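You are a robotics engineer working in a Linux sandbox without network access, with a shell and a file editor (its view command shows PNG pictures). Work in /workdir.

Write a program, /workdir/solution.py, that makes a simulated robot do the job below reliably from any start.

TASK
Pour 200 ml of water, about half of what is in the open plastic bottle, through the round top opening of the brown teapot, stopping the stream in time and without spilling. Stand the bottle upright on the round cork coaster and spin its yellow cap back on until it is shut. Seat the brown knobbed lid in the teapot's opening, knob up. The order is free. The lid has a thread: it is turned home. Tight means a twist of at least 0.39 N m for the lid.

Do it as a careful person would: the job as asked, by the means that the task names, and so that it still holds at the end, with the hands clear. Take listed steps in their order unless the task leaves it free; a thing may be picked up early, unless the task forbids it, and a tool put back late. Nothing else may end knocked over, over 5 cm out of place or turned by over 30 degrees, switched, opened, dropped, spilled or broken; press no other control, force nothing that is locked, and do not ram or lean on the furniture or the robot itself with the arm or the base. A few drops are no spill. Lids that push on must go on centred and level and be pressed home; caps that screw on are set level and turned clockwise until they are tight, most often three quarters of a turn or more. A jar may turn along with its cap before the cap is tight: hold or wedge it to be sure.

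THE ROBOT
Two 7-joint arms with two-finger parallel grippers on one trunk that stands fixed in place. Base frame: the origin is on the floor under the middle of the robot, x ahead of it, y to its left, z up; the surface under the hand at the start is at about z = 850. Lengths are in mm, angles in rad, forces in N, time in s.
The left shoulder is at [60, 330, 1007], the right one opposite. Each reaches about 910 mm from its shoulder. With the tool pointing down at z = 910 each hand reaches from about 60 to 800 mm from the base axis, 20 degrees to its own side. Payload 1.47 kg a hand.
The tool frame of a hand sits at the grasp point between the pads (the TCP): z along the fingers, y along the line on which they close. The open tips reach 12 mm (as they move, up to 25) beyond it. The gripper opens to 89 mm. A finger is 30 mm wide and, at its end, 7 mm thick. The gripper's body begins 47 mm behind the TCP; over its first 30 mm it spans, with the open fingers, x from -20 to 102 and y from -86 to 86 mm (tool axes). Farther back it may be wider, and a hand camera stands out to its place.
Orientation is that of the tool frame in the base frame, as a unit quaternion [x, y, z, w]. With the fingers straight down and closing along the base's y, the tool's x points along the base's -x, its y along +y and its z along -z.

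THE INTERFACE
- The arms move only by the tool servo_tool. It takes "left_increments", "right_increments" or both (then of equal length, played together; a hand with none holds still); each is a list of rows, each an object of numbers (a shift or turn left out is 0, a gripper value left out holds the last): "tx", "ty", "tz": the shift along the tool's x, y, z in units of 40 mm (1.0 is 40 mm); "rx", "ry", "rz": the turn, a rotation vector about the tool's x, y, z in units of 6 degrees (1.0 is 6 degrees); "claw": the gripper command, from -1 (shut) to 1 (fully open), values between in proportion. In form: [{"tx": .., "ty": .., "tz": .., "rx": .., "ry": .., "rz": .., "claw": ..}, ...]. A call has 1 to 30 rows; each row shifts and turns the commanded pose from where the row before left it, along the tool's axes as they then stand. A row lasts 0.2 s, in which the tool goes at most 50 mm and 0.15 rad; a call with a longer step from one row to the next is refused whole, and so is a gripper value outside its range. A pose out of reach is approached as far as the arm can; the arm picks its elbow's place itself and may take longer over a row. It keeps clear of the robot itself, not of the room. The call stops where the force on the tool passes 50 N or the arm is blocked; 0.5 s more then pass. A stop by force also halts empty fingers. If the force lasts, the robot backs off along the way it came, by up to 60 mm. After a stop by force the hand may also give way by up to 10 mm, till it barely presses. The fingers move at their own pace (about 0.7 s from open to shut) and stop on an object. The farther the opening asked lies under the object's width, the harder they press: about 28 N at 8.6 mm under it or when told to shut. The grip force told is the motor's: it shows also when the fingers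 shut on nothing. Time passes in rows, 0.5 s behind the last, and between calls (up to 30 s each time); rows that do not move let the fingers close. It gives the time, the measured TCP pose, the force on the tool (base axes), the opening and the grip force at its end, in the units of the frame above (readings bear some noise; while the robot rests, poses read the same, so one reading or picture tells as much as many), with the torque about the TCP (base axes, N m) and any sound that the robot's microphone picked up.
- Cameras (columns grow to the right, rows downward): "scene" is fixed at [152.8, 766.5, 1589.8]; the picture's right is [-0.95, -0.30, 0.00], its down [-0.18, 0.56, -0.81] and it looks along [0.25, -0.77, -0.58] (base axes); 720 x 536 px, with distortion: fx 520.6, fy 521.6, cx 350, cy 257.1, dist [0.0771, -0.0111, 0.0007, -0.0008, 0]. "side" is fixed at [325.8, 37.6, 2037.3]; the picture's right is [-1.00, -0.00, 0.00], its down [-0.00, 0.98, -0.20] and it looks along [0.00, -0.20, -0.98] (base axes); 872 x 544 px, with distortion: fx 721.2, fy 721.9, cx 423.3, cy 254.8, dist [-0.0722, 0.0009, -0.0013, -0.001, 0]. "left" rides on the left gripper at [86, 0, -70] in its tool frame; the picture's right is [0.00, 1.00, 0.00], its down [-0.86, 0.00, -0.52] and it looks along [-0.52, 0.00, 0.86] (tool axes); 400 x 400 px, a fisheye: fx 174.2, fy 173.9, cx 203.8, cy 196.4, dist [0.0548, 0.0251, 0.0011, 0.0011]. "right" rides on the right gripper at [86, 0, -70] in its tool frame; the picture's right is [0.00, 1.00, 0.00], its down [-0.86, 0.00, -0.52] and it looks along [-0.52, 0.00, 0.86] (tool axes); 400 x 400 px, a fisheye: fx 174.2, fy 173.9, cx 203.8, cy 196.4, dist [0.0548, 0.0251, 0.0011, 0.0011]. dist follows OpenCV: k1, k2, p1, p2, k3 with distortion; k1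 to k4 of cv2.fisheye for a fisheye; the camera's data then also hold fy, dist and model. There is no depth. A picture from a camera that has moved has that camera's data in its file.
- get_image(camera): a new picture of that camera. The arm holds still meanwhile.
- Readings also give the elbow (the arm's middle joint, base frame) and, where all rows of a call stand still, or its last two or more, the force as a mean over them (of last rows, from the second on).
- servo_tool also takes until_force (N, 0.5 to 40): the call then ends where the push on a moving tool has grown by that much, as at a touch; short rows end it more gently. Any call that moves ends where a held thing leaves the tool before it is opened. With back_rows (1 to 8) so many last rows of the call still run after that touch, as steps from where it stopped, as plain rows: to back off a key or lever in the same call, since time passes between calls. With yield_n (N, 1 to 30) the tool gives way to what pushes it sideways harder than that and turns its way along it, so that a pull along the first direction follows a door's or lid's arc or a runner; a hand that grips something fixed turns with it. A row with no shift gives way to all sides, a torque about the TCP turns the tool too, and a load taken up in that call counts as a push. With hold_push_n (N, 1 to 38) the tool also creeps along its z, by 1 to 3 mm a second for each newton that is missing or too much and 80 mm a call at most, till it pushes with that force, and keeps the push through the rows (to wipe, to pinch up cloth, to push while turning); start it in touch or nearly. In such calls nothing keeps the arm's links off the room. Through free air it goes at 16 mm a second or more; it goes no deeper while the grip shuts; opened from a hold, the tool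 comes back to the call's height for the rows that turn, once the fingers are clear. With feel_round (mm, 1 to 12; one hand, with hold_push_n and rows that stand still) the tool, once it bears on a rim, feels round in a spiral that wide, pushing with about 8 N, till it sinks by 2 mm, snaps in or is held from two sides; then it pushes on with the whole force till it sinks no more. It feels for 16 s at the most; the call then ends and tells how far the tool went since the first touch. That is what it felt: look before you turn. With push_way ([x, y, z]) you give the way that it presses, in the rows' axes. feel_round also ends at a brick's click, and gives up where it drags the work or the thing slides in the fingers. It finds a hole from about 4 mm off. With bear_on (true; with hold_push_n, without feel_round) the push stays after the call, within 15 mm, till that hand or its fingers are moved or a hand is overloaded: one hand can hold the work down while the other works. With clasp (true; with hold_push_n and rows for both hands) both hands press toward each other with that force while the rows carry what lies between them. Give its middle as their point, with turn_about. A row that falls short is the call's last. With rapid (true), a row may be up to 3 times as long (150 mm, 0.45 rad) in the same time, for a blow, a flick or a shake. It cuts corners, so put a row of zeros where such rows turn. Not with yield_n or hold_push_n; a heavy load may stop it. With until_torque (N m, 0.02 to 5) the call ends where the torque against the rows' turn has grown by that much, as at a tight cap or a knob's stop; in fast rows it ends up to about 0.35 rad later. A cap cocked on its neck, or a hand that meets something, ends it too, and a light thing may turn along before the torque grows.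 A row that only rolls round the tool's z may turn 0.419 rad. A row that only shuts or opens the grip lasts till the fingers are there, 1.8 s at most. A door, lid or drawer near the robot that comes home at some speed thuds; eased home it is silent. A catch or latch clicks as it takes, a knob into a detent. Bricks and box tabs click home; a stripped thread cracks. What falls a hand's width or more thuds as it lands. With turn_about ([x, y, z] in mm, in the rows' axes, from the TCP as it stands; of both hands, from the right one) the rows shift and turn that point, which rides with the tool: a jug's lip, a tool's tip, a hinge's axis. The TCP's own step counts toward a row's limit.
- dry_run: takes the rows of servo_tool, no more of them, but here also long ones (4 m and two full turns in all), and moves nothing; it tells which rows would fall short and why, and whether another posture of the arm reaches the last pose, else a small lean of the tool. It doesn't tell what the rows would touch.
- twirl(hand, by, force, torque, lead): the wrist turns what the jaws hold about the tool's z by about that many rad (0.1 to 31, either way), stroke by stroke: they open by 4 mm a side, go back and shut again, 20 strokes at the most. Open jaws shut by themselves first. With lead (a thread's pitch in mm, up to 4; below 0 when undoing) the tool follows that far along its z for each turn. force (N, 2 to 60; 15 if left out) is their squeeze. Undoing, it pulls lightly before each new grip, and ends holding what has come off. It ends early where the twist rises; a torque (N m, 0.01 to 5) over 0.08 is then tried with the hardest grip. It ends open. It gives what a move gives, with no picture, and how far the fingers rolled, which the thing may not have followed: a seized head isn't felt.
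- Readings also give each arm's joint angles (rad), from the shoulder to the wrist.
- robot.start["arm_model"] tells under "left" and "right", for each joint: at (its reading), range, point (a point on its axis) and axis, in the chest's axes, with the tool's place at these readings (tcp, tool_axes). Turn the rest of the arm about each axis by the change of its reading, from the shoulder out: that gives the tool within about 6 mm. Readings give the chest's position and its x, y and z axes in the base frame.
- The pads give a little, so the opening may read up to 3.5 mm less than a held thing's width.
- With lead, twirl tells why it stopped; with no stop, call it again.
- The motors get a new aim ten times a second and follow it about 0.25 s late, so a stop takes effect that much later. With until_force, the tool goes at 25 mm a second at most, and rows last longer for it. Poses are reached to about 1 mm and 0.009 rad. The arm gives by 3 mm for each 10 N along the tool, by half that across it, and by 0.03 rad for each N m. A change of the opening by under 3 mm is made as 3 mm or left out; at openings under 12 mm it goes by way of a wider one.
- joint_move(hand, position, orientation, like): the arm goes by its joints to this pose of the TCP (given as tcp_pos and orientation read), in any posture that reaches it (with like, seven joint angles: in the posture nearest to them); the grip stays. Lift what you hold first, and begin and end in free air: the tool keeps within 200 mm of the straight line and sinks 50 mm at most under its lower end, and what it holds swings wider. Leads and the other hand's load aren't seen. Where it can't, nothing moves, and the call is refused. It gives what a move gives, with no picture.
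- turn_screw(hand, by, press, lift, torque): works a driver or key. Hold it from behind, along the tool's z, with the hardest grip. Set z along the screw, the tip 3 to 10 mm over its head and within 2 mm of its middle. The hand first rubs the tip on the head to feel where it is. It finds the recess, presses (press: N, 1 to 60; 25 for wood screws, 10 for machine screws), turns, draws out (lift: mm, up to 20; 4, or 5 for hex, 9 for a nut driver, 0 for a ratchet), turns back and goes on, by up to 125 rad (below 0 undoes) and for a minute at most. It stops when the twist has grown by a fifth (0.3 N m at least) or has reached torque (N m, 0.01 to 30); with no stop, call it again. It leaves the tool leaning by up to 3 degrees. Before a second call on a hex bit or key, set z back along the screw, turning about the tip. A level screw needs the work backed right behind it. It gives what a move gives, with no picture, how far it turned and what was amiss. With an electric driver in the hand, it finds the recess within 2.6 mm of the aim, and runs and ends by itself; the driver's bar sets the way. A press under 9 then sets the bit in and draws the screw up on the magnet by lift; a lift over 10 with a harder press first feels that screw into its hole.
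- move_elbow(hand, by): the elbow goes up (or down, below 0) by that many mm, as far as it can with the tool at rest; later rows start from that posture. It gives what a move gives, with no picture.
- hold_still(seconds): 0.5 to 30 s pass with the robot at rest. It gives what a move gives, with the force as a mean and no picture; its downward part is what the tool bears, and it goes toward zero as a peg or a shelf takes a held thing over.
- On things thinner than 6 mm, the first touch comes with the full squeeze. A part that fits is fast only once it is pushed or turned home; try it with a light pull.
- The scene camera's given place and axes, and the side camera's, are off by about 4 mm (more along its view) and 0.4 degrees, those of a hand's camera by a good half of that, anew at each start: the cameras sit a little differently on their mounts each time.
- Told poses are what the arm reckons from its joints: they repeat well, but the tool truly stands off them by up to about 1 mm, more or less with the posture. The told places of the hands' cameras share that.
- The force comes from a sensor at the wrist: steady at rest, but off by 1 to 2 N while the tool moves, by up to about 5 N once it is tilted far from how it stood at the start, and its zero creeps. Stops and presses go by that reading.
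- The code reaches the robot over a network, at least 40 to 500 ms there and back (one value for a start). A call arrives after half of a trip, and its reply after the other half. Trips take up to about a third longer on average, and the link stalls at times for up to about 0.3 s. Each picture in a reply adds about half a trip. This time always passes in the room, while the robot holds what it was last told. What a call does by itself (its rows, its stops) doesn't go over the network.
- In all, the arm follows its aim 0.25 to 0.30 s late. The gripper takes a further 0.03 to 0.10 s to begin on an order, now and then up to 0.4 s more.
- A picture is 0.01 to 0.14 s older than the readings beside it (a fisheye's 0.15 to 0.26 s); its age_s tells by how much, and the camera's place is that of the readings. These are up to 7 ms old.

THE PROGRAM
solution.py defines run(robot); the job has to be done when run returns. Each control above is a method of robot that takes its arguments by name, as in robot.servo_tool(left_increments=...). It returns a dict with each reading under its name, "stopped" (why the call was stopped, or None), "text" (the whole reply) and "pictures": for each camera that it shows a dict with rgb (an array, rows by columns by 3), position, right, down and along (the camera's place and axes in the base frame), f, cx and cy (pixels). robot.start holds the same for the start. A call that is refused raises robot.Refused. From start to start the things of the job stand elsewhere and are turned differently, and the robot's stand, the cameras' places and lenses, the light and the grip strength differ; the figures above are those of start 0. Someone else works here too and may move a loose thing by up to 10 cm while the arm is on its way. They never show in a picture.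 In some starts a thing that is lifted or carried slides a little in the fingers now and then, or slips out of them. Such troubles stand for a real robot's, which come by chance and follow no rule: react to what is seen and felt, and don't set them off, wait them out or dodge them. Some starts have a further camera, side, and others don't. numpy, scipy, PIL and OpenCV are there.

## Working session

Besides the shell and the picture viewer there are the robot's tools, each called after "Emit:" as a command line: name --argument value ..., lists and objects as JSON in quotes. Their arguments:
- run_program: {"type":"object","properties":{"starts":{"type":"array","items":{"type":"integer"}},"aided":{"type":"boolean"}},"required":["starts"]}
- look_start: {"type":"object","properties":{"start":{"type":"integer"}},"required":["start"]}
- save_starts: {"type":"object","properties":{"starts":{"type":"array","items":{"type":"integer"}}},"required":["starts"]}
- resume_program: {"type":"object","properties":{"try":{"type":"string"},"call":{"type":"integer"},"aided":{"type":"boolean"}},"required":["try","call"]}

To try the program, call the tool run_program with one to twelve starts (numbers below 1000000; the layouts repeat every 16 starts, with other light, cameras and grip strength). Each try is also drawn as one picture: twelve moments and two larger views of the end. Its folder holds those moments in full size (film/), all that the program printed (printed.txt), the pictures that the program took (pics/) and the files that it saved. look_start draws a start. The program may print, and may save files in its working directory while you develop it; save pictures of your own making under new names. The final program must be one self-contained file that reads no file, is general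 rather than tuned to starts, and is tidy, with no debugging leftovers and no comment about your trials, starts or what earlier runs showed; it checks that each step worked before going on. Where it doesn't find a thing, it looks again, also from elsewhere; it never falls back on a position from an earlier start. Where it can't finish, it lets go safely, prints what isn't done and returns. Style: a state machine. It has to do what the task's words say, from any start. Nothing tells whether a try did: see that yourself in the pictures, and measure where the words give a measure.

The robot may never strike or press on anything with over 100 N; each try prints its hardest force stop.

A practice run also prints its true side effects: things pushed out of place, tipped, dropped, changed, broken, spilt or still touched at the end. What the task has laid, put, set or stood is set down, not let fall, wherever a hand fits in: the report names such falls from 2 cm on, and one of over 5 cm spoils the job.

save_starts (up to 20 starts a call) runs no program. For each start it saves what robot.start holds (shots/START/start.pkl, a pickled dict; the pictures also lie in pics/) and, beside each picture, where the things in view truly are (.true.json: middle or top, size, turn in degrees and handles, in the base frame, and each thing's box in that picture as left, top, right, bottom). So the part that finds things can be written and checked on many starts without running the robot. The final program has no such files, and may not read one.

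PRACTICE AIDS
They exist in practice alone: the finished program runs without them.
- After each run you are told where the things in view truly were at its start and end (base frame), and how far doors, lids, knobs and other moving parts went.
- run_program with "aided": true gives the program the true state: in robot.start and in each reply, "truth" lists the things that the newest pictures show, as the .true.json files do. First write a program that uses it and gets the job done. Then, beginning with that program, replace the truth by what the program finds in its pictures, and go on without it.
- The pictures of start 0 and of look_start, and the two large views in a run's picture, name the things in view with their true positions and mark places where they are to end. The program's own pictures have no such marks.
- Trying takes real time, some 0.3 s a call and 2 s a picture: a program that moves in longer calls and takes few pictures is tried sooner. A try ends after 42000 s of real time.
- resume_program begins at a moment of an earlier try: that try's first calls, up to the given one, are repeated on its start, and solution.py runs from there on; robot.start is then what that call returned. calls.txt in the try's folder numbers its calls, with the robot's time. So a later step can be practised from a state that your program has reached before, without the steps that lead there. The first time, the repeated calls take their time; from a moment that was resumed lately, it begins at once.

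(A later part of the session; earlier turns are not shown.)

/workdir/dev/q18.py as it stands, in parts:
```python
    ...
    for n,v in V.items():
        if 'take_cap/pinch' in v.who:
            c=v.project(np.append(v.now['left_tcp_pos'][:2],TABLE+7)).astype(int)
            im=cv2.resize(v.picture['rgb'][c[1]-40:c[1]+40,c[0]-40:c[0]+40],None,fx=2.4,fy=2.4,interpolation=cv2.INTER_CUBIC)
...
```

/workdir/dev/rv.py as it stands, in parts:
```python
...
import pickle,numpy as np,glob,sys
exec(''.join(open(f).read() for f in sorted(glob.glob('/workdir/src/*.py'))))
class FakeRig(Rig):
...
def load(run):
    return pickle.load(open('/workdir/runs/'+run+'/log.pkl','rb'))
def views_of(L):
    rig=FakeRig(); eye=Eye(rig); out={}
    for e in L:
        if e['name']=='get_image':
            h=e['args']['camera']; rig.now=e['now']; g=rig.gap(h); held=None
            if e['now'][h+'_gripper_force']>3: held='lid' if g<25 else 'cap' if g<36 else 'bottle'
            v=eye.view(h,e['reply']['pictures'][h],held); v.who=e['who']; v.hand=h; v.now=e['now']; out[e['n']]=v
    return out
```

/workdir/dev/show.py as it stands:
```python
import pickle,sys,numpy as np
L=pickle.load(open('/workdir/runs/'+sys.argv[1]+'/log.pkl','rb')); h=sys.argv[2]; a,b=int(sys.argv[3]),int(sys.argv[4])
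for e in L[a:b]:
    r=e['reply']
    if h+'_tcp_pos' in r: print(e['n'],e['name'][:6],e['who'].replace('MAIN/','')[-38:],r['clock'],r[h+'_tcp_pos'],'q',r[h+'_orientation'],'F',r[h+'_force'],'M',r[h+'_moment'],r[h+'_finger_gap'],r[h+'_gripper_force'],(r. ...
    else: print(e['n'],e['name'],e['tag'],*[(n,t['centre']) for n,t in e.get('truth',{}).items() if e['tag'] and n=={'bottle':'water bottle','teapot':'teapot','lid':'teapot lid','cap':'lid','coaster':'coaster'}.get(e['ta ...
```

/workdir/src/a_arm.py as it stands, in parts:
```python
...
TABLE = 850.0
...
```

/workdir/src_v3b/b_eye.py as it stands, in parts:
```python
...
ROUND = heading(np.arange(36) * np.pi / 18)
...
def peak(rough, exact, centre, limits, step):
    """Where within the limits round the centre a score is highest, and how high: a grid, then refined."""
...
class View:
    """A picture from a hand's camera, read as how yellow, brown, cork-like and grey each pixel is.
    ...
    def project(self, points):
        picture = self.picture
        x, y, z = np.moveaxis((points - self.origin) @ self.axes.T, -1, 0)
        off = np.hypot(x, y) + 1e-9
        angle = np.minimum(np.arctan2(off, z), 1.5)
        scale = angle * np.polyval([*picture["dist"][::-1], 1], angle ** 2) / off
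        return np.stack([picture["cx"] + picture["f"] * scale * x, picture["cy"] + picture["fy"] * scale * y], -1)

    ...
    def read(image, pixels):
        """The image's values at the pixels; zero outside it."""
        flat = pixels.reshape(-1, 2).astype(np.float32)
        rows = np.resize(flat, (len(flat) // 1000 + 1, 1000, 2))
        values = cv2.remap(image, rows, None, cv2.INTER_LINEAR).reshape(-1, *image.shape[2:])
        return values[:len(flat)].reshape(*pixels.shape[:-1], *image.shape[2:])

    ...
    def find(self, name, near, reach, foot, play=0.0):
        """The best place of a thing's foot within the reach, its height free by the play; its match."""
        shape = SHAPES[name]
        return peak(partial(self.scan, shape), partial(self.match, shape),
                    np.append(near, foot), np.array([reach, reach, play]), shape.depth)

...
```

Emit:
run_program --starts '[112,113,114,115,116,117,118,119,120,121,123,124]' --aided true

```text
start 112: the program ran to its end; ended at 61 s after 30 calls; force stops 0; side effects: none; picture: runs/027_start112/film.png
truly, at the start (base frame, mm): water bottle middle [279.0, -22.0, 956.0], turned -131.0 degrees; teapot middle [620.0, -264.0, 909.0], turned 5.0 degrees; coaster middle [376.0, 262.0, 853.0], turned -24.0 degrees; teapot lid middle [418.0, -127.0, 870.0], turned 160.0 degrees; lid middle [330.0, -100.0, 856.0], turned -90.0 degrees
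truly, at the end (base frame, mm): water bottle middle [279.0, -22.0, 956.0], turned -131.0 degrees; teapot middle [620.0, -264.0, 909.0], turned 5.0 degrees; coaster middle [376.0, 262.0, 853.0], turned -24.0 degrees; teapot lid middle [418.0, -127.0, 870.0], turned 160.0 degrees; lid middle [330.0, -100.0, 856.0], turned -90.0 degrees; rubber stamp middle [530.0, 50.0, 889.0], turned -80.0 degrees; binder clip middle [650.0, 20.0, 858.0], turned -60.0 degrees; voucher card middle [668.0, -100.0, 850.0], turned -87.0 degrees; ink pad middle [580.0, 200.0, 858.0], turned -90.0 degrees; stapled receipt bundle middle [391.0, -480.0, 865.0], turned -95.0 degrees; front blue clip middle [276.0, -543.0, 905.0], turned to 160.0 degrees (shut 0.0, open 160.0); clear plastic box middle [388.0, -547.0, 891.0], turned -92.0 degrees; pen middle [720.0, 90.0, 855.0], turned -20.0 degrees
truly, parts that move: front blue clip turns from 0 (shut) to 160 (open) degrees: 160 at the start, 160 to 160 on the way, 160 at the end
0 8 seen [ 327.3 -101.1] true [330.0, -100.0, 856.0] 0
the left arm has no clear way there
1 18 seen [ 329.8 -100.5] true [330.0, -100.0, 856.0] 0
the left arm has no clear way there
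2 28 seen [ 327.3 -100.8] true [330.0, -100.0, 856.0] 0

start 113: the program ran to its end; ended at 178 s after 101 calls; force stops 0; side effects: none; picture: runs/027_start113/film.png
truly, at the start (base frame, mm): water bottle middle [479.0, -7.0, 956.0], turned 112.0 degrees; teapot middle [516.0, -204.0, 909.0], turned -176.0 degrees; coaster middle [236.0, 340.0, 853.0], turned -137.0 degrees; teapot lid middle [254.0, -292.0, 870.0], turned 3.0 degrees; rubber stamp middle [480.0, 100.0, 889.0], turned -80.0 degrees; lid middle [280.0, -50.0, 856.0], turned -90.0 degrees
truly, at the end (base frame, mm): water bottle middle [479.0, -7.0, 956.0], turned 112.0 degrees; teapot middle [516.0, -204.0, 909.0], turned -176.0 degrees; coaster middle [236.0, 340.0, 853.0], turned -137.0 degrees; teapot lid middle [254.0, -292.0, 870.0], turned 3.0 degrees; lid middle [291.0, -48.0, 856.0], turned -168.0 degrees; rubber stamp middle [480.0, 100.0, 889.0], turned -80.0 degrees; binder clip middle [600.0, 70.0, 858.0], turned -60.0 degrees; voucher card middle [618.0, -50.0, 850.0], turned -87.0 degrees; ink pad middle [530.0, 250.0, 858.0], turned -90.0 degrees; stapled receipt bundle middle [341.0, -430.0, 865.0], turned -95.0 degrees; front blue clip middle [226.0, -493.0, 905.0], turned to 160.0 degrees (shut 0.0, open 160.0); clear plastic box middle [338.0, -497.0, 891.0], turned -92.0 degrees; pen middle [670.0, 140.0, 855.0], turned -20.0 degrees; back blue clip middle [450.0, -501.0, 905.0], turned to 160.0 degrees (shut 0.0, open 160.0)
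truly, parts that move: front blue clip turns from 0 (shut) to 160 (open) degrees: 160 at the start, 160 to 160 on the way, 160 at the end; back blue clip turns from 0 (shut) to 160 (open) degrees: 160 at the start, 160 to 160 on the way, 160 at the end
0 8 seen [279.7 -49.7] true [280.0, -50.0, 856.0] 0
something is in the way of the hand
the cap is not where it was
1 60 seen [257.  -38.6] true [257.0, -38.0, 856.0] 180
  STOP 84 MAIN/turn_cap_over/move stopped in row 1 (left hand): the held thing left the tool; the commanded pose is now the measured one
stopped in row 1 (left hand): the held thing left the tool; the commanded pose is now the measured one
the cap is not where it was
2 99 seen [290.5 -47.5] true [291.0, -48.0, 856.0] 180

start 114: the program ran to its end; ended at 166 s after 82 calls; force stops 0; side effects: none; picture: runs/027_start114/film.png
truly, at the start (base frame, mm): water bottle middle [256.0, 122.0, 956.0], turned -62.0 degrees; teapot middle [421.0, -190.0, 909.0], turned 13.0 degrees; coaster middle [346.0, 436.0, 853.0], turned 30.0 degrees; teapot lid middle [201.0, -32.0, 870.0], turned 174.0 degrees; lid middle [280.0, 0.0, 856.0], turned -90.0 degrees; stapled receipt bundle middle [341.0, -380.0, 865.0], turned -95.0 degrees
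truly, at the end (base frame, mm): water bottle middle [256.0, 122.0, 956.0], turned -62.0 degrees; teapot middle [421.0, -190.0, 909.0], turned 13.0 degrees; coaster middle [346.0, 436.0, 853.0], turned 30.0 degrees; teapot lid middle [201.0, -32.0, 870.0], turned 174.0 degrees; lid middle [355.0, -5.0, 856.0], turned -20.0 degrees; rubber stamp middle [480.0, 150.0, 889.0], turned -80.0 degrees; binder clip middle [600.0, 120.0, 858.0], turned -60.0 degrees; voucher card middle [618.0, 0.0, 850.0], turned -87.0 degrees; ink pad middle [530.0, 300.0, 858.0], turned -90.0 degrees; pen middle [670.0, 190.0, 855.0], turned -20.0 degrees; stapled receipt bundle middle [341.0, -380.0, 865.0], turned -95.0 degrees; front blue clip middle [226.0, -443.0, 905.0], turned to 160.0 degrees (shut 0.0, open 160.0); calculator middle [750.0, 60.0, 860.0], turned -82.0 degrees; clear plastic box middle [338.0, -447.0, 891.0], turned -92.0 degrees; back blue clip middle [450.0, -451.0, 905.0], turned to 160.0 degrees (shut 0.0, open 160.0)
truly, parts that move: front blue clip turns from 0 (shut) to 160 (open) degrees: 160 at the start, 160 to 160 on the way, 160 at the end; back blue clip turns from 0 (shut) to 160 (open) degrees: 160 at the start, 160 to 160 on the way, 160 at the end
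0 8 seen [281.1   0.6] true [280.0, 0.0, 856.0] 0
something is in the way of the hand
the cap is not where it was
1 39 seen [355.7  -4.2] true [356.0, -5.0, 856.0] 180
2 80 seen [356.  -5.] true [355.0, -5.0, 856.0] 0

start 115: the program ran to its end; ended at 173 s after 88 calls; force stops 0; side effects: none; picture: runs/027_start115/film.png
truly, at the start (base frame, mm): water bottle middle [360.0, 66.0, 956.0], turned 87.0 degrees; teapot middle [536.0, -224.0, 909.0], turned -84.0 degrees; coaster middle [320.0, 372.0, 853.0], turned 7.0 degrees; teapot lid middle [281.0, -252.0, 870.0], turned 148.0 degrees; lid middle [330.0, -100.0, 856.0], turned -90.0 degrees; rubber stamp middle [530.0, 50.0, 889.0], turned -80.0 degrees
truly, at the end (base frame, mm): water bottle middle [360.0, 66.0, 956.0], turned 87.0 degrees; teapot middle [536.0, -224.0, 909.0], turned -84.0 degrees; coaster middle [320.0, 372.0, 853.0], turned 7.0 degrees; teapot lid middle [281.0, -252.0, 870.0], turned 148.0 degrees; lid middle [330.0, -103.0, 856.0], turned -74.0 degrees; rubber stamp middle [530.0, 50.0, 889.0], turned -80.0 degrees; binder clip middle [650.0, 20.0, 858.0], turned -60.0 degrees; voucher card middle [668.0, -100.0, 850.0], turned -87.0 degrees; stapled receipt bundle middle [391.0, -480.0, 865.0], turned -95.0 degrees; ink pad middle [580.0, 200.0, 858.0], turned -90.0 degrees; front blue clip middle [276.0, -543.0, 905.0], turned to 160.0 degrees (shut 0.0, open 160.0); clear plastic box middle [388.0, -547.0, 891.0], turned -92.0 degrees; pen middle [720.0, 90.0, 855.0], turned -20.0 degrees
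truly, parts that move: front blue clip turns from 0 (shut) to 160 (open) degrees: 160 at the start, 160 to 160 on the way, 160 at the end
0 8 seen [329.5 -99.5] true [330.0, -100.0, 856.0] 0
1 46 seen [ 329.5 -101.2] true [330.0, -101.0, 856.0] 180
2 86 seen [ 329.1 -102. ] true [330.0, -103.0, 856.0] 0

start 116: the program ran to its end; ended at 68 s after 30 calls; force stops 0; side effects: none; picture: runs/027_start116/film.png
truly, at the start (base frame, mm): water bottle middle [228.0, -94.0, 956.0], turned -94.0 degrees; teapot middle [509.0, -216.0, 909.0], turned 86.0 degrees; coaster middle [302.0, 409.0, 853.0], turned -156.0 degrees; teapot lid middle [361.0, -233.0, 870.0], turned -72.0 degrees; lid middle [330.0, -50.0, 856.0], turned -90.0 degrees; rubber stamp middle [530.0, 100.0, 889.0], turned -80.0 degrees; front blue clip middle [276.0, -493.0, 905.0], turned to 160.0 degrees (shut 0.0, open 160.0); stapled receipt bundle middle [391.0, -430.0, 865.0], turned -95.0 degrees
truly, at the end (base frame, mm): water bottle middle [228.0, -94.0, 956.0], turned -94.0 degrees; teapot middle [509.0, -216.0, 909.0], turned 86.0 degrees; coaster middle [302.0, 409.0, 853.0], turned -156.0 degrees; teapot lid middle [361.0, -233.0, 870.0], turned -72.0 degrees; lid middle [330.0, -50.0, 856.0], turned -90.0 degrees; rubber stamp middle [530.0, 100.0, 889.0], turned -80.0 degrees; binder clip middle [650.0, 70.0, 858.0], turned -60.0 degrees; voucher card middle [668.0, -50.0, 850.0], turned -87.0 degrees; ink pad middle [580.0, 250.0, 858.0], turned -90.0 degrees; stapled receipt bundle middle [391.0, -430.0, 865.0], turned -95.0 degrees; front blue clip middle [276.0, -493.0, 905.0], turned to 160.0 degrees (shut 0.0, open 160.0); clear plastic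 box middle [388.0, -497.0, 891.0], turned -92.0 degrees; pen middle [720.0, 140.0, 855.0], turned -20.0 degrees
truly, parts that move: front blue clip turns from 0 (shut) to 160 (open) degrees: 160 at the start, 160 to 160 on the way, 160 at the end
0 8 seen [330.2 -50.3] true [330.0, -50.0, 856.0] 0
the left arm has no clear way there
1 18 seen [330.3 -50.3] true [330.0, -50.0, 856.0] 0
the left arm has no clear way there
2 28 seen [330.2 -50.6] true [330.0, -50.0, 856.0] 0

start 117: the program ran to its end; ended at 159 s after 85 calls; force stops 0; side effects: none; picture: runs/027_start117/film.png
truly, at the start (base frame, mm): water bottle middle [184.0, 67.0, 956.0], turned 13.0 degrees; teapot middle [623.0, -327.0, 909.0], turned -90.0 degrees; coaster middle [283.0, 195.0, 853.0], turned 29.0 degrees; teapot lid middle [267.0, -339.0, 870.0], turned 8.0 degrees; rubber stamp middle [480.0, 50.0, 889.0], turned -80.0 degrees; lid middle [280.0, -100.0, 856.0], turned -90.0 degrees; ink pad middle [530.0, 200.0, 858.0], turned -90.0 degrees; binder clip middle [600.0, 20.0, 858.0], turned -60.0 degrees
truly, at the end (base frame, mm): water bottle middle [184.0, 67.0, 956.0], turned 13.0 degrees; teapot middle [623.0, -327.0, 909.0], turned -90.0 degrees; coaster middle [283.0, 195.0, 853.0], turned 29.0 degrees; teapot lid middle [267.0, -339.0, 870.0], turned 8.0 degrees; lid middle [270.0, -97.0, 856.0], turned -115.0 degrees; rubber stamp middle [480.0, 50.0, 889.0], turned -80.0 degrees; binder clip middle [600.0, 20.0, 858.0], turned -60.0 degrees; voucher card middle [618.0, -100.0, 850.0], turned -87.0 degrees; ink pad middle [530.0, 200.0, 858.0], turned -90.0 degrees; front blue clip middle [226.0, -543.0, 905.0], turned to 160.0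 degrees (shut 0.0, open 160.0); stapled receipt bundle middle [341.0, -480.0, 865.0], turned -95.0 degrees; clear plastic box middle [338.0, -547.0, 891.0], turned -92.0 degrees; back blue clip middle [450.0, -551.0, 905.0], turned to 160.0 degrees (shut 0.0, open 160.0); pen middle [670.0, 90.0, 855.0], turned -20.0 degrees
truly, parts that move: front blue clip turns from 0 (shut) to 160 (open) degrees: 160 at the start, 160 to 160 on the way, 160 at the end; back blue clip turns from 0 (shut) to 160 (open) degrees: 160 at the start, 160 to 160 on the way, 160 at the end
0 8 seen [279.1 -99.5] true [280.0, -100.0, 856.0] 0
1 48 seen [277.  -99.2] true [279.0, -99.0, 859.0] 179
  STOP 75 MAIN/turn_cap_over/move stopped in row 7 (left hand): the held thing left the tool; the commanded pose is now the measured one
stopped in row 7 (left hand): the held thing left the tool; the commanded pose is now the measured one
2 83 seen [268.9 -96.4] true [270.0, -97.0, 856.0] 0

start 118: the program ran to its end; ended at 204 s after 95 calls; force stops 0; side effects: none; picture: runs/027_start118/film.png
truly, at the start (base frame, mm): water bottle middle [268.0, 100.0, 956.0], turned -171.0 degrees; teapot middle [687.0, -234.0, 909.0], turned 176.0 degrees; coaster middle [256.0, 236.0, 853.0], turned -26.0 degrees; teapot lid middle [367.0, -213.0, 870.0], turned -83.0 degrees; rubber stamp middle [530.0, 100.0, 889.0], turned -80.0 degrees; lid middle [330.0, -50.0, 856.0], turned -90.0 degrees; ink pad middle [580.0, 250.0, 858.0], turned -90.0 degrees
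truly, at the end (base frame, mm): water bottle middle [268.0, 100.0, 956.0], turned -171.0 degrees; teapot middle [687.0, -234.0, 909.0], turned 176.0 degrees; coaster middle [256.0, 236.0, 853.0], turned -26.0 degrees; teapot lid middle [367.0, -213.0, 870.0], turned -83.0 degrees; lid middle [328.0, -48.0, 856.0], turned -133.0 degrees; rubber stamp middle [530.0, 100.0, 889.0], turned -80.0 degrees; binder clip middle [650.0, 70.0, 858.0], turned -60.0 degrees; voucher card middle [668.0, -50.0, 850.0], turned -87.0 degrees; ink pad middle [580.0, 250.0, 858.0], turned -90.0 degrees; front blue clip middle [276.0, -493.0, 905.0], turned to 160.0 degrees (shut 0.0, open 160.0); stapled receipt bundle middle [391.0, -430.0, 865.0], turned -95.0 degrees; clear plastic box middle [388.0, -497.0, 891.0], turned -92.0 degrees; pen middle [720.0, 140.0, 855.0], turned -20.0 degrees
truly, parts that move: front blue clip turns from 0 (shut) to 160 (open) degrees: 160 at the start, 160 to 160 on the way, 160 at the end
0 8 seen [329.5 -49.4] true [330.0, -50.0, 856.0] 0
1 52 seen [328.9 -48.9] true [329.0, -49.0, 856.0] 180
2 93 seen [326.7 -48.1] true [328.0, -48.0, 856.0] 0

start 119: the program crashed; ended at 77 s after 41 calls; force stops 0; side effects: none; picture: runs/027_start119/film.png
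truly, at the start (base frame, mm): water bottle middle [347.0, 101.0, 956.0], turned -60.0 degrees; teapot middle [471.0, -179.0, 909.0], turned -108.0 degrees; coaster middle [203.0, 336.0, 853.0], turned 108.0 degrees; teapot lid middle [206.0, -71.0, 870.0], turned 179.0 degrees; rubber stamp middle [480.0, 100.0, 889.0], turned -80.0 degrees; ink pad middle [530.0, 250.0, 858.0], turned -90.0 degrees; lid middle [280.0, -50.0, 856.0], turned -90.0 degrees
truly, at the end (base frame, mm): 
truly, parts that move: front blue clip turns from 0 (shut) to 160 (open) degrees: 160 at the start, 160 to 160 on the way, 160 at the end; back blue clip turns from 0 (shut) to 160 (open) degrees: 160 at the start, 160 to 160 on the way, 160 at the end
0 8 seen [278.8 -49.8] true [280.0, -50.0, 856.0] 0
something is in the way of the hand
the cap is not where it was
Traceback (most recent call last):
  File "solution.py", line 1401, in MAIN
    j.hover_over('left','cap')
    ~~~~~~~~~~~~^^^^^^^^^^^^^^
  File "solution.py", line 973, in hover_over
    return self.centre_on(hand, name, route[1:3])
           ~~~~~~~~~~~~~~^^^^^^^^^^^^^^^^^^^^^^^^
  File "solution.py", line 878, in centre_on
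    places.append(self.confirm(views[-1], name, 25, shape, foot))
                  ~~~~~~~~~~~~^^^^^^^^^^^^^^^^^^^^^^^^^^^^^^^^^^
  File "solution.py", line 866, in confirm
    self.lose(name)
    ~~~~~~~~~^^^^^^
  File "solution.py", line 860, in lose
    raise Setback("the %s is not where it was" % name)
<run_path>.Setback: the cap is not where it was

During handling of the above exception, another exception occurred:

Traceback (most recent call last):
  File "solution.py", line 1389, in run
    try: MAIN(r)
         ~~~~^^^
  File "solution.py", line 1403, in MAIN
    print(s); r.get_image(camera='scene'); j.at['cap']=np.array(r.truth['lid']['centre'][:2],float); j.hover_over('left','cap')
                                                                                                     ~~~~~~~~~~~~^^^^^^^^^^^^^^
  File "solution.py", line 973, in hover_over
    return self.centre_on(hand, name, route[1:3])
           ~~~~~~~~~~~~~~^^^^^^^^^^^^^^^^^^^^^^^^
  File "solution.py", line 878, in centre_on
    places.append(self.confirm(views[-1], name, 25, shape, foot))
                  ~~~~~~~~~~~~^^^^^^^^^^^^^^^^^^^^^^^^^^^^^^^^^^
  File "solution.py", line 866, in confirm
    self.lose(name)
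    ~~~~~~~~~^^^^^^
  File "solution.py", line 860, in lose
    raise Setback("the %s is not where it was" % name)
<run_path>.Setback: the cap is not where it was

start 120: the program ran to its end; ended at 61 s after 30 calls; force stops 0; side effects: none; picture: runs/027_start120/film.png
truly, at the start (base frame, mm): water bottle middle [235.0, -123.0, 956.0], turned 170.0 degrees; teapot middle [651.0, -317.0, 909.0], turned 140.0 degrees; coaster middle [392.0, 100.0, 853.0], turned -145.0 degrees; teapot lid middle [433.0, -55.0, 870.0], turned -179.0 degrees; lid middle [330.0, -100.0, 856.0], turned -90.0 degrees; rubber stamp middle [530.0, 50.0, 889.0], turned -80.0 degrees; stapled receipt bundle middle [391.0, -480.0, 865.0], turned -95.0 degrees; front blue clip middle [276.0, -543.0, 905.0], turned to 160.0 degrees (shut 0.0, open 160.0); ink pad middle [580.0, 200.0, 858.0], turned -90.0 degrees
truly, at the end (base frame, mm): water bottle middle [235.0, -123.0, 956.0], turned 170.0 degrees; teapot middle [651.0, -317.0, 909.0], turned 140.0 degrees; coaster middle [392.0, 100.0, 853.0], turned -145.0 degrees; teapot lid middle [433.0, -55.0, 870.0], turned -179.0 degrees; lid middle [330.0, -100.0, 856.0], turned -90.0 degrees; rubber stamp middle [530.0, 50.0, 889.0], turned -80.0 degrees; binder clip middle [650.0, 20.0, 858.0], turned -60.0 degrees; voucher card middle [668.0, -100.0, 850.0], turned -87.0 degrees; ink pad middle [580.0, 200.0, 858.0], turned -90.0 degrees; stapled receipt bundle middle [391.0, -480.0, 865.0], turned -95.0 degrees; front blue clip middle [276.0, -543.0, 905.0], turned to 160.0 degrees (shut 0.0, open 160.0); clear plastic box middle [388.0, -547.0, 891.0], turned -92.0 degrees; pen middle [720.0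, 90.0, 855.0], turned -20.0 degrees
truly, parts that move: front blue clip turns from 0 (shut) to 160 (open) degrees: 160 at the start, 160 to 160 on the way, 160 at the end
0 8 seen [ 329.2 -100.3] true [330.0, -100.0, 856.0] 0
the left arm has no clear way there
1 18 seen [ 329.2 -100.5] true [330.0, -100.0, 856.0] 0
the left arm has no clear way there
2 28 seen [ 328.9 -100.5] true [330.0, -100.0, 856.0] 0

start 121: the program ran to its end; ended at 76 s after 30 calls; force stops 0; side effects: none; picture: runs/027_start121/film.png
truly, at the start (base frame, mm): water bottle middle [336.0, 24.0, 956.0], turned 116.0 degrees; teapot middle [493.0, -180.0, 909.0], turned -94.0 degrees; coaster middle [315.0, 209.0, 853.0], turned -65.0 degrees; teapot lid middle [195.0, -245.0, 870.0], turned -83.0 degrees; rubber stamp middle [480.0, 100.0, 889.0], turned -80.0 degrees; lid middle [280.0, -50.0, 856.0], turned -90.0 degrees; stapled receipt bundle middle [341.0, -430.0, 865.0], turned -95.0 degrees; ink pad middle [530.0, 250.0, 858.0], turned -90.0 degrees; front blue clip middle [226.0, -493.0, 905.0], turned to 160.0 degrees (shut 0.0, open 160.0); binder clip middle [600.0, 70.0, 858.0], turned -60.0 degrees; clear plastic box middle [338.0, -497.0, 891.0], turned -92.0 degrees; back blue clip middle [450.0, -501.0, 905.0], turned to 160.0 degrees (shut 0.0, open 160.0)
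truly, at the end (base frame, mm): water bottle middle [336.0, 24.0, 956.0], turned 116.0 degrees; teapot middle [493.0, -180.0, 909.0], turned -94.0 degrees; coaster middle [315.0, 209.0, 853.0], turned -65.0 degrees; teapot lid middle [195.0, -245.0, 870.0], turned -83.0 degrees; lid middle [280.0, -50.0, 856.0], turned -90.0 degrees; rubber stamp middle [480.0, 100.0, 889.0], turned -80.0 degrees; binder clip middle [600.0, 70.0, 858.0], turned -60.0 degrees; voucher card middle [618.0, -50.0, 850.0], turned -87.0 degrees; ink pad middle [530.0, 250.0, 858.0], turned -90.0 degrees; stapled receipt bundle middle [341.0, -430.0, 865.0], turned -95.0 degrees; front blue clip middle [226.0, -493.0, 905.0], turned to 160.0 degrees (shut 0.0, open 160.0); clear plastic box middle [338.0, -497.0, 891.0], turned -92.0 degrees; back blue clip middle [450.0, -501.0, 905.0], turned to 160.0 degrees (shut 0.0, open 160.0); pen middle [670.0, 140.0, 855.0], turned -20.0 degrees
truly, parts that move: front blue clip turns from 0 (shut) to 160 (open) degrees: 160 at the start, 160 to 160 on the way, 160 at the end; back blue clip turns from 0 (shut) to 160 (open) degrees: 160 at the start, 160 to 160 on the way, 160 at the end
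0 8 seen [280.5 -50.5] true [280.0, -50.0, 856.0] 0
the left arm has no clear way there
1 18 seen [280.2 -50.5] true [280.0, -50.0, 856.0] 0
the left arm has no clear way there
2 28 seen [280.2 -50.8] true [280.0, -50.0, 856.0] 0

start 123: the program ran to its end; ended at 65 s after 30 calls; force stops 0; side effects: none; picture: runs/027_start123/film.png
truly, at the start (base frame, mm): water bottle middle [290.0, 105.0, 956.0], turned 55.0 degrees; teapot middle [425.0, -155.0, 909.0], turned 99.0 degrees; coaster middle [199.0, 230.0, 853.0], turned -27.0 degrees; teapot lid middle [213.0, -156.0, 870.0], turned 40.0 degrees; rubber stamp middle [480.0, 150.0, 889.0], turned -80.0 degrees; lid middle [280.0, 0.0, 856.0], turned -90.0 degrees; ink pad middle [530.0, 300.0, 858.0], turned -90.0 degrees
truly, at the end (base frame, mm): water bottle middle [290.0, 105.0, 956.0], turned 55.0 degrees; teapot middle [425.0, -155.0, 909.0], turned 99.0 degrees; coaster middle [199.0, 230.0, 853.0], turned -27.0 degrees; teapot lid middle [213.0, -156.0, 870.0], turned 40.0 degrees; lid middle [280.0, 0.0, 856.0], turned -90.0 degrees; rubber stamp middle [480.0, 150.0, 889.0], turned -80.0 degrees; binder clip middle [600.0, 120.0, 858.0], turned -60.0 degrees; voucher card middle [618.0, 0.0, 850.0], turned -87.0 degrees; ink pad middle [530.0, 300.0, 858.0], turned -90.0 degrees; stapled receipt bundle middle [341.0, -380.0, 865.0], turned -95.0 degrees; front blue clip middle [226.0, -443.0, 905.0], turned to 160.0 degrees (shut 0.0, open 160.0); clear plastic box middle [338.0, -447.0, 891.0], turned -92.0 degrees; pen middle [670.0, 190.0, 855.0], turned -20.0 degrees; back blue clip middle [450.0, -451.0, 905.0], turned to 160.0 degrees (shut 0.0, open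 160.0)
truly, parts that move: front blue clip turns from 0 (shut) to 160 (open) degrees: 160 at the start, 160 to 160 on the way, 160 at the end; back blue clip turns from 0 (shut) to 160 (open) degrees: 160 at the start, 160 to 160 on the way, 160 at the end
0 8 seen [282.8  -2.2] true [280.0, 0.0, 856.0] 0
the left arm has no clear way there
1 18 seen [279.4  -1.2] true [280.0, 0.0, 856.0] 0
the left arm has no clear way there
2 28 seen [281.9  -1.9] true [280.0, 0.0, 856.0] 0

start 124: the program ran to its end; ended at 176 s after 102 calls; force stops 0; side effects: none; picture: runs/027_start124/film.png
truly, at the start (base frame, mm): water bottle middle [496.0, -10.0, 956.0], turned -6.0 degrees; teapot middle [661.0, -180.0, 909.0], turned 2.0 degrees; coaster middle [381.0, 287.0, 853.0], turned 174.0 degrees; teapot lid middle [259.0, -188.0, 870.0], turned -79.0 degrees; lid middle [330.0, -50.0, 856.0], turned -90.0 degrees; stapled receipt bundle middle [391.0, -430.0, 865.0], turned -95.0 degrees; front blue clip middle [276.0, -493.0, 905.0], turned to 160.0 degrees (shut 0.0, open 160.0)
truly, at the end (base frame, mm): water bottle middle [496.0, -10.0, 956.0], turned -6.0 degrees; teapot middle [661.0, -180.0, 909.0], turned 2.0 degrees; coaster middle [381.0, 287.0, 853.0], turned 174.0 degrees; teapot lid middle [259.0, -188.0, 870.0], turned -79.0 degrees; lid middle [303.0, -33.0, 856.0], turned -46.0 degrees; rubber stamp middle [530.0, 100.0, 889.0], turned -80.0 degrees; binder clip middle [650.0, 70.0, 858.0], turned -60.0 degrees; voucher card middle [668.0, -50.0, 850.0], turned -87.0 degrees; front blue clip middle [276.0, -493.0, 905.0], turned to 160.0 degrees (shut 0.0, open 160.0); ink pad middle [580.0, 250.0, 858.0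], turned -90.0 degrees; stapled receipt bundle middle [391.0, -430.0, 865.0], turned -95.0 degrees; clear plastic box middle [388.0, -497.0, 891.0], turned -92.0 degrees
truly, parts that move: front blue clip turns from 0 (shut) to 160 (open) degrees: 160 at the start, 160 to 160 on the way, 160 at the end
0 8 seen [329.2 -49.5] true [330.0, -50.0, 856.0] 0
the cap is not where it was
1 57 seen [302.6 -35.2] true [304.0, -35.0, 857.0] 177
2 100 seen [303.8 -32.8] true [303.0, -33.0, 856.0] 0
```

```bash
cd /workdir && for r in 113 114 119 117 124; do echo == $r; python3 dev/show.py 027_start$r left 10 100 | grep turn_cap | grep -v "settle\|swing" | sed 's/servo_ turn_cap_over.//; s/q \[[^]]*\]//; s/M \[[^]]*\]//' | cut -c1-130 | head -$([ $r = 113 -o $r = 117 ] && echo 34 || echo 17); done
```

```text
== 113
14 move 28.8 [287.4, -53.2, 895.2]  F [-1.2, 1.8, 2.7]  60.1 0.0  
19 touch_down 35.3 [288.0, -51.5, 880.0]  F [-1.3, 1.9, 2.6]  60.1 0.2  
20 jaws 37.1 [288.0, -51.5, 880.0]  F [-1.2, 1.9, 2.6]  31.6 16.5  
21 move 38.3 [287.7, -52.1, 896.9]  F [-1.2, 1.9, 2.4]  31.6 16.6  
22 move 42.4 [257.5, -43.5, 895.6]  F [0.3, -2.8, -3.3]  31.6 16.2  
25 touch_down 47.7 [257.1, -44.1, 876.6]  F [0.2, -2.8, -3.3]  31.6 16.3  
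26 jaws 48.7 [257.1, -44.1, 876.6]  F [0.2, -2.8, -3.3]  45.6 0.1  
27 move 50.2 [257.6, -42.9, 895.3]  F [0.3, -2.7, -3.3]  45.6 0.1  
28 move 54.2 [294.4, -53.8, 896.7]  F [-1.4, 1.9, 2.2]  45.6 0.0  
33 touch_down 60.8 [294.9, -53.1, 880.1]  F [-1.3, 1.8, 2.6]  45.6 0.1  
34 jaws 61.8 [294.9, -53.1, 880.2]  F [-1.4, 1.9, 2.4]  25.6 0.0  
35 move 63.1 [295.3, -54.3, 895.9]  F [-1.3, 2.2, 2.2]  25.6 0.1  
36 move 67.1 [266.1, -45.7, 895.5]  F [0.1, -2.9, -3.7]  25.6 0.0  
41 touch_down 73.9 [267.1, -46.1, 882.1]  F [-0.1, -2.8, -2.6]  25.6 0.2 stopped in row 13 (left hand): the force on the tool chan
42 move 74.9 [266.0, -45.5, 895.4]  F [0.0, -2.8, -3.6]  25.6 0.1  
43 move 78.0 [279.2, -50.2, 920.6]  F [0.1, 0.4, -0.7]  25.6 0.1  
66 move 118.8 [264.4, -40.2, 896.0]  F [-1.2, 2.2, 2.4]  59.6 0.0  
68 touch_down 122.7 [265.2, -41.3, 879.6]  F [-1.5, 1.9, 2.4]  59.6 0.1  
69 jaws 124.5 [265.2, -41.3, 879.7]  F [-1.4, 1.9, 2.7]  30.8 16.6  
70 move 125.7 [266.4, -40.6, 896.6]  F [-1.2, 2.0, 2.2]  30.8 16.4  
71 move 129.7 [232.9, -32.8, 895.4]  F [-0.1, -2.7, -3.4]  30.8 16.2  
76 touch_down 136.8 [234.9, -32.1, 876.8]  F [0.0, -2.8, -3.3]  30.8 16.1  
77 jaws 137.8 [234.8, -32.1, 876.8]  F [0.0, -2.8, -3.2]  46.3 0.0  
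78 move 139.2 [234.3, -31.9, 895.3]  F [0.0, -2.8, -3.6]  46.3 0.1  
79 move 143.3 [272.8, -42.8, 895.8]  F [-1.5, 1.9, 2.3]  46.3 0.0  
81 touch_down 147.3 [271.9, -43.5, 880.8]  F [-1.4, 2.1, 2.5]  46.3 0.0  
82 jaws 149.1 [272.0, -43.4, 880.7]  F [-1.4, 1.9, 2.4]  31.6 19.4  
83 move 150.4 [272.6, -42.3, 895.6]  F [-1.4, 1.9, 2.2]  31.2 0.0  
84 move 150.9 [272.6, -42.7, 896.1]  F [-1.4, 1.6, 2.3]  26.0 0.1 stopped in row 1 (left hand): the held thing left the tool; the 
== 114
14 move 31.1 [290.1, 0.1, 895.0]  F [0.0, -0.2, -0.1]  60.1 0.2  
17 touch_down 36.2 [289.4, 0.4, 879.1]  F [-0.1, -0.2, -0.3]  60.1 0.1  
18 jaws 38.1 [289.3, 0.4, 879.3]  F [-0.1, -0.2, -0.4]  31.6 16.4  
19 move 39.5 [289.4, 0.5, 896.5]  F [-0.2, 0.0, -0.6]  31.6 16.8  
20 move 43.7 [257.6, 0.5, 895.6]  F [0.2, 0.4, 0.6]  31.6 16.7  
22 touch_down 48.2 [258.0, 0.4, 882.5]  F [0.4, 0.3, 2.0]  31.6 16.5 stopped in row 13 (left hand): the force on the tool changed 
23 move 49.3 [257.0, 1.3, 896.0]  F [0.3, 0.3, 0.2]  31.6 16.6  
24 move 52.5 [281.7, 0.5, 919.2]  F [0.2, 0.2, -0.3]  31.6 16.7  
45 move 94.6 [363.8, -0.9, 895.0]  F [0.2, -0.2, -0.5]  59.6 0.1  
48 touch_down 99.7 [363.7, -0.5, 879.9]  F [-0.3, -0.3, -0.3]  59.6 0.1  
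49 jaws 101.7 [363.6, -0.5, 880.0]  F [-0.4, -0.2, -0.3]  30.8 16.4  
50 move 103.1 [363.4, 0.9, 896.1]  F [-0.2, -0.4, -0.3]  30.8 16.5  
51 move 107.3 [334.4, -17.4, 895.4]  F [0.4, 0.5, 0.4]  30.8 16.7  
56 touch_down 114.9 [336.6, -15.9, 876.4]  F [0.6, 0.2, 0.5]  30.8 16.5  
57 jaws 116.1 [336.6, -15.8, 876.5]  F [0.3, 0.4, 0.7]  46.3 0.1  
58 move 117.6 [335.0, -15.7, 895.8]  F [0.4, 0.5, 0.5]  46.3 0.0  
59 move 121.8 [370.3, 3.4, 896.4]  F [-0.3, -0.3, -0.7]  46.3 0.1  
== 119
14 move 30.9 [288.2, -51.3, 895.6]  F [0.3, 0.2, 0.0]  60.0 0.2  
18 touch_down 37.0 [286.7, -51.5, 879.7]  F [-0.2, -0.2, 0.2]  60.0 0.1  
19 jaws 38.9 [286.8, -51.5, 879.9]  F [-0.2, -0.1, 0.3]  31.6 15.7  
20 move 40.3 [287.2, -52.3, 895.3]  F [-0.2, -0.3, 0.0]  31.6 16.5  
21 move 44.6 [256.1, -44.4, 896.1]  F [-0.5, 0.0, -0.2]  31.6 16.1  
26 touch_down 52.1 [256.1, -43.9, 882.3]  F [-0.3, 0.7, 2.0]  31.6 17.0 stopped in row 13 (left hand): the force on the tool chang
27 move 53.3 [256.6, -42.7, 895.7]  F [-0.6, -0.1, -0.1]  31.6 16.1  
28 move 56.5 [278.6, -50.7, 920.1]  F [-0.1, -0.1, -0.4]  31.6 16.1  
== 117
14 move 29.2 [287.9, -99.6, 896.2]  F [-1.0, 0.2, 0.1]  59.9 0.0  
16 touch_down 33.2 [288.3, -99.3, 879.6]  F [-0.5, 0.0, 0.3]  59.9 0.2  
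17 jaws 35.0 [288.3, -99.4, 879.6]  F [-0.5, 0.2, 0.1]  31.6 16.3  
18 move 36.2 [287.9, -99.6, 896.5]  F [-0.6, 0.1, 0.1]  31.6 16.3  
19 move 40.3 [254.9, -99.8, 895.1]  F [-0.1, -0.1, 1.4]  31.6 16.4  
24 touch_down 47.4 [255.7, -99.2, 875.5]  F [-0.1, 0.1, 1.4]  31.6 17.3  
25 jaws 48.4 [255.7, -99.2, 875.6]  F [0.1, -0.1, 1.7]  45.6 0.1  
26 move 49.9 [255.5, -99.0, 895.8]  F [0.0, 0.0, 1.5]  45.9 0.0  
27 move 53.9 [295.2, -100.3, 896.9]  F [-0.8, -0.4, 0.3]  45.9 0.1  
29 touch_down 58.0 [295.5, -99.0, 879.2]  F [-0.6, -0.3, 0.3]  45.6 0.1  
30 jaws 59.6 [295.6, -99.0, 879.2]  F [-0.5, 0.0, 0.2]  31.6 16.8  
31 move 60.8 [294.8, -99.4, 896.1]  F [-0.5, -0.1, 0.2]  31.6 16.5  
32 move 64.8 [265.1, -100.1, 895.2]  F [0.3, 0.0, 1.5]  31.3 16.3  
37 touch_down 71.8 [265.4, -99.4, 877.0]  F [0.2, -0.1, 1.5]  31.3 15.9  
38 jaws 72.8 [265.4, -99.4, 877.0]  F [0.0, -0.2, 1.6]  45.6 0.1  
39 move 74.3 [265.2, -98.7, 896.4]  F [0.3, -0.1, 1.4]  45.6 0.1  
40 move 77.5 [278.9, -100.2, 919.7]  F [0.1, -0.1, 0.2]  45.6 0.1  
54 move 105.9 [286.1, -100.0, 895.6]  F [-0.6, -0.2, 0.3]  59.7 0.0  
59 touch_down 112.3 [285.0, -99.5, 880.0]  F [-0.6, -0.4, 0.5]  59.7 0.1  
60 jaws 114.1 [285.1, -99.6, 880.2]  F [-0.5, -0.3, 0.8]  30.8 16.5  
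61 move 115.3 [286.5, -99.1, 896.1]  F [-0.5, 0.0, 0.4]  30.8 16.7  
62 move 119.5 [253.2, -99.3, 895.6]  F [0.3, -0.3, 1.6]  30.8 16.4  
67 touch_down 126.5 [254.3, -99.4, 875.4]  F [0.3, -0.3, 1.6]  30.8 16.6  
68 jaws 127.8 [254.3, -99.4, 875.5]  F [0.3, -0.1, 1.8]  46.4 0.1  
69 move 129.2 [254.3, -98.8, 896.4]  F [0.4, -0.1, 1.7]  46.4 0.1  
70 move 133.4 [292.8, -99.5, 895.9]  F [-0.5, -0.3, 0.4]  46.4 0.1  
72 touch_down 137.5 [292.2, -98.5, 879.2]  F [-0.6, 0.0, 0.5]  46.4 0.1  
73 jaws 139.3 [292.2, -98.4, 879.2]  F [-0.4, -0.2, 0.5]  31.3 16.2  
74 move 140.5 [293.2, -99.9, 897.3]  F [-0.7, 0.0, 0.5]  31.3 16.4  
75 move 142.4 [282.6, -99.0, 895.6]  F [0.2, -0.2, 0.3]  25.9 0.0 stopped in row 7 (left hand): the held thing left the tool; the 
== 124
14 move 26.3 [337.7, -52.4, 895.8]  F [0.6, 0.2, 0.2]  60.0 0.0  
19 touch_down 32.5 [337.3, -52.0, 879.1]  F [0.5, 0.2, 0.3]  60.0 0.0  
20 jaws 34.2 [337.3, -52.0, 879.1]  F [0.5, 0.2, 0.4]  31.2 16.6  
21 move 35.4 [338.0, -51.9, 896.4]  F [0.4, 0.1, -0.1]  31.2 17.0  
22 move 39.4 [306.6, -42.7, 895.9]  F [-0.2, -0.1, -0.3]  31.2 16.2  
26 touch_down 45.3 [307.5, -43.0, 875.8]  F [-0.1, -0.2, -0.3]  31.2 16.3  
27 jaws 46.3 [307.5, -43.0, 875.9]  F [-0.1, -0.1, -0.1]  45.6 0.0  
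28 move 47.7 [307.3, -43.4, 896.2]  F [-0.1, -0.2, -0.6]  45.6 0.1  
29 move 51.7 [344.1, -54.3, 895.6]  F [0.5, 0.1, 0.1]  45.6 0.2  
34 touch_down 58.0 [344.3, -53.3, 879.6]  F [0.5, 0.4, 0.0]  45.6 0.1  
35 jaws 59.0 [344.3, -53.3, 879.6]  F [0.5, 0.5, -0.1]  25.6 0.0  
36 move 60.2 [345.0, -53.5, 896.1]  F [0.5, 0.4, 0.0]  25.6 0.0  
37 move 64.2 [315.8, -46.0, 896.3]  F [0.3, -0.1, -0.2]  25.6 0.1  
39 touch_down 68.6 [316.5, -46.4, 879.7]  F [0.5, -0.3, 0.3]  25.6 0.0 stopped in row 14 (left hand): the force on the tool change
40 jaws 69.6 [315.7, -46.0, 879.7]  F [0.3, -0.1, -0.3]  45.6 0.2  
41 move 71.0 [315.4, -45.4, 895.7]  F [0.4, -0.1, -0.4]  45.6 0.0  
42 move 74.0 [329.7, -49.5, 920.3]  F [0.3, -0.2, -0.1]  45.6 0.0  
```

```bash
cd /workdir && cat dev/rv.py; cat > dev/u1.py <<'E'
import pickle,glob,numpy as np,cv2
ns={}; exec(''.join(open(f).read() for f in sorted(glob.glob('src/*.py'))),ns); View=ns['View']
D=[]
for f in sorted(glob.glob('runs/02[67]_*/log.pkl')):
    L=pickle.load(open(f,'rb')); tint=None
    for e in L:
        if e['name']=='get_image' and e['args']['camera']=='left':
            p=e['reply']['pictures']['left']
            if tint is None: tint=View(p).tint; continue
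            t=e['truth']['lid']
            if np.linalg.norm(np.subtract(t['centre'][:2],e['now']['left_tcp_pos'][:2]))<20 and t['centre'][2]<862:
                D.append(dict(run=f[9:-8],n=e['n'],p=p,tint=tint,xy=np.array(t['centre'][:2],float),up=t['tilt']>90,z=e['now']['left_tcp_pos'][2]))
for f in sorted(glob.glob('runs/025_*/log.pkl')):
    L=pickle.load(open(f,'rb')); tint=None
    for e in L:
        if e['name']=='get_image' and e['args']['camera']=='left':
            p=e['reply']['pictures']['left']
            if tint is None: tint=View(p).tint; continue
            if 'take_cap/pinch' in e['who'] and e['now']['left_tcp_pos'][2]>890:
                D.append(dict(run=f[9:-8],n=e['n'],p=p,tint=tint,xy=np.array(e['now']['left_tcp_pos'][:2],float),up='218' in f and e['n']>190,z=e['now']['left_tcp_pos'][2]))
pickle.dump(D,open('v/caps.pkl','wb')); print(len(D),sum(d['up'] for d in D))
ims=[]
sel=[d for d in D if d['up']]+[d for d in D if not d['up']][::4]
for d in sel:
    v=View(d['p'],d['tint']); c=v.project(np.append(d['xy'],858.)); r=30 if d['z']<930 else 21
    im=cv2.resize(cv2.getRectSubPix(d['p']['rgb'],(2*r,2*r),tuple(c)),(120,120),interpolation=cv2.INTER_CUBIC)
    cv2.putText(im,'%s %s'%(d['run'][5:],'UP' if d['up'] else ''),(2,10),0,.35,(255,255,255)); ims.append(im)
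while len(ims)%12: ims.append(ims[0]*0)
cv2.imwrite('v/a.png',np.vstack([np.hstack(ims[i:i+12]) for i in range(0,len(ims),12)])[...,::-1])
E
python3 dev/u1.py
```

```text
# replay views from a log
import pickle,numpy as np,glob,sys
exec(''.join(open(f).read() for f in sorted(glob.glob('/workdir/src/*.py'))))
class FakeRig(Rig):
    def __init__(s): s.now={}
def load(run):
    return pickle.load(open('/workdir/runs/'+run+'/log.pkl','rb'))
def views_of(L):
    rig=FakeRig(); eye=Eye(rig); out={}
    for e in L:
        if e['name']=='get_image':
            h=e['args']['camera']; rig.now=e['now']; g=rig.gap(h); held=None
            if e['now'][h+'_gripper_force']>3: held='lid' if g<25 else 'cap' if g<36 else 'bottle'
            v=eye.view(h,e['reply']['pictures'][h],held); v.who=e['who']; v.hand=h; v.now=e['now']; out[e['n']]=v
    return out
159 33
```

View /workdir/v/a.png

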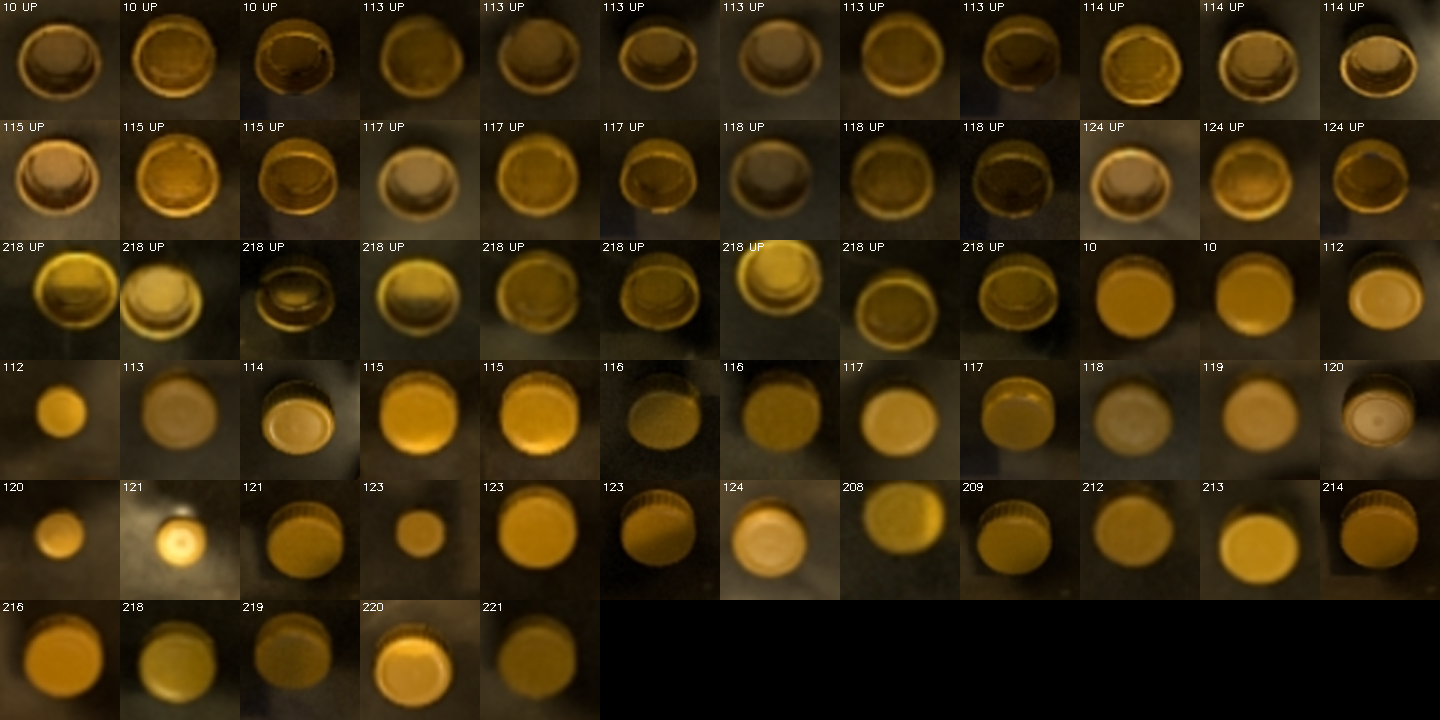

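```bash
cd /workdir && cat > dev/u2.py <<'E'
import pickle,glob,numpy as np,cv2,itertools
exec(''.join(open(f).read() for f in sorted(glob.glob('src/*.py'))))
D=pickle.load(open('v/caps.pkl','rb'))
for d in D:
    d['v']=v=View(d['p'],d['tint']); d['foot']=v.find('cap',d['xy'],16,TABLE)[0]
    d['red']=np.log(cv2.GaussianBlur(d['p']['rgb'].astype(np.float32),(0,0),.55)+6)[...,0]
def score(d,ri,rm,ro,faint):
    v=d['v']; probes=ROUND[:,None]*np.array([[ri],[rm],[ro]])+[0,0,13]
    def m(places):
        a,b,c=np.moveaxis(v.read(d['red'],v.project(places[:,None,None]+probes)),-1,0)
        r=b-np.maximum(a,c); return np.mean(r/np.hypot(r,faint),1)
    return peak(m,m,d['foot'],np.array([3,3,0]),1)[1]
for ri,rm,ro,faint in itertools.product([11.5,12.3],[14.4,14.9],[17.5],[.2,.4]):
    s=np.array([score(d,ri,rm,ro,faint) for d in D]); up=np.array([d['up'] for d in D]); z=np.array([d['z'] for d in D])
    print(ri,rm,faint,*['| %s up %s  upright %s'%(n,np.sort(s[k&up])[:3].round(2),np.sort(s[k&~up])[-3:].round(2)) for n,k in (('close',z<930),('hover',z>930))])
E
OMP_NUM_THREADS=1 python3 dev/u2.py
```

```text
11.5 14.4 0.2 | close up [0.63 0.64 0.65]  upright [-0.01  0.01  0.02] | hover up [0.28 0.49 0.5 ]  upright [-0.37 -0.35 -0.33]
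11.5 14.4 0.4 | close up [0.45 0.47 0.48]  upright [-0.    0.    0.01] | hover up [0.25 0.34 0.38]  upright [-0.27 -0.25 -0.23]
11.5 14.9 0.2 | close up [0.62 0.63 0.7 ]  upright [-0.18 -0.14 -0.09] | hover up [0.2  0.43 0.44]  upright [-0.42 -0.41 -0.4 ]
11.5 14.9 0.4 | close up [0.47 0.49 0.51]  upright [-0.14 -0.1  -0.1 ] | hover up [0.18 0.28 0.33]  upright [-0.35 -0.35 -0.31]
12.3 14.4 0.2 | close up [0.62 0.64 0.65]  upright [-0.1  -0.09 -0.07] | hover up [0.24 0.44 0.46]  upright [-0.36 -0.34 -0.3 ]
12.3 14.4 0.4 | close up [0.45 0.46 0.48]  upright [-0.06 -0.05 -0.04] | hover up [0.2  0.29 0.33]  upright [-0.24 -0.24 -0.21]
12.3 14.9 0.2 | close up [0.57 0.6  0.68]  upright [-0.21 -0.21 -0.17] | hover up [0.17 0.35 0.38]  upright [-0.39 -0.39 -0.32]
12.3 14.9 0.4 | close up [0.43 0.45 0.47]  upright [-0.18 -0.15 -0.14] | hover up [0.13 0.24 0.26]  upright [-0.29 -0.28 -0.23]
```

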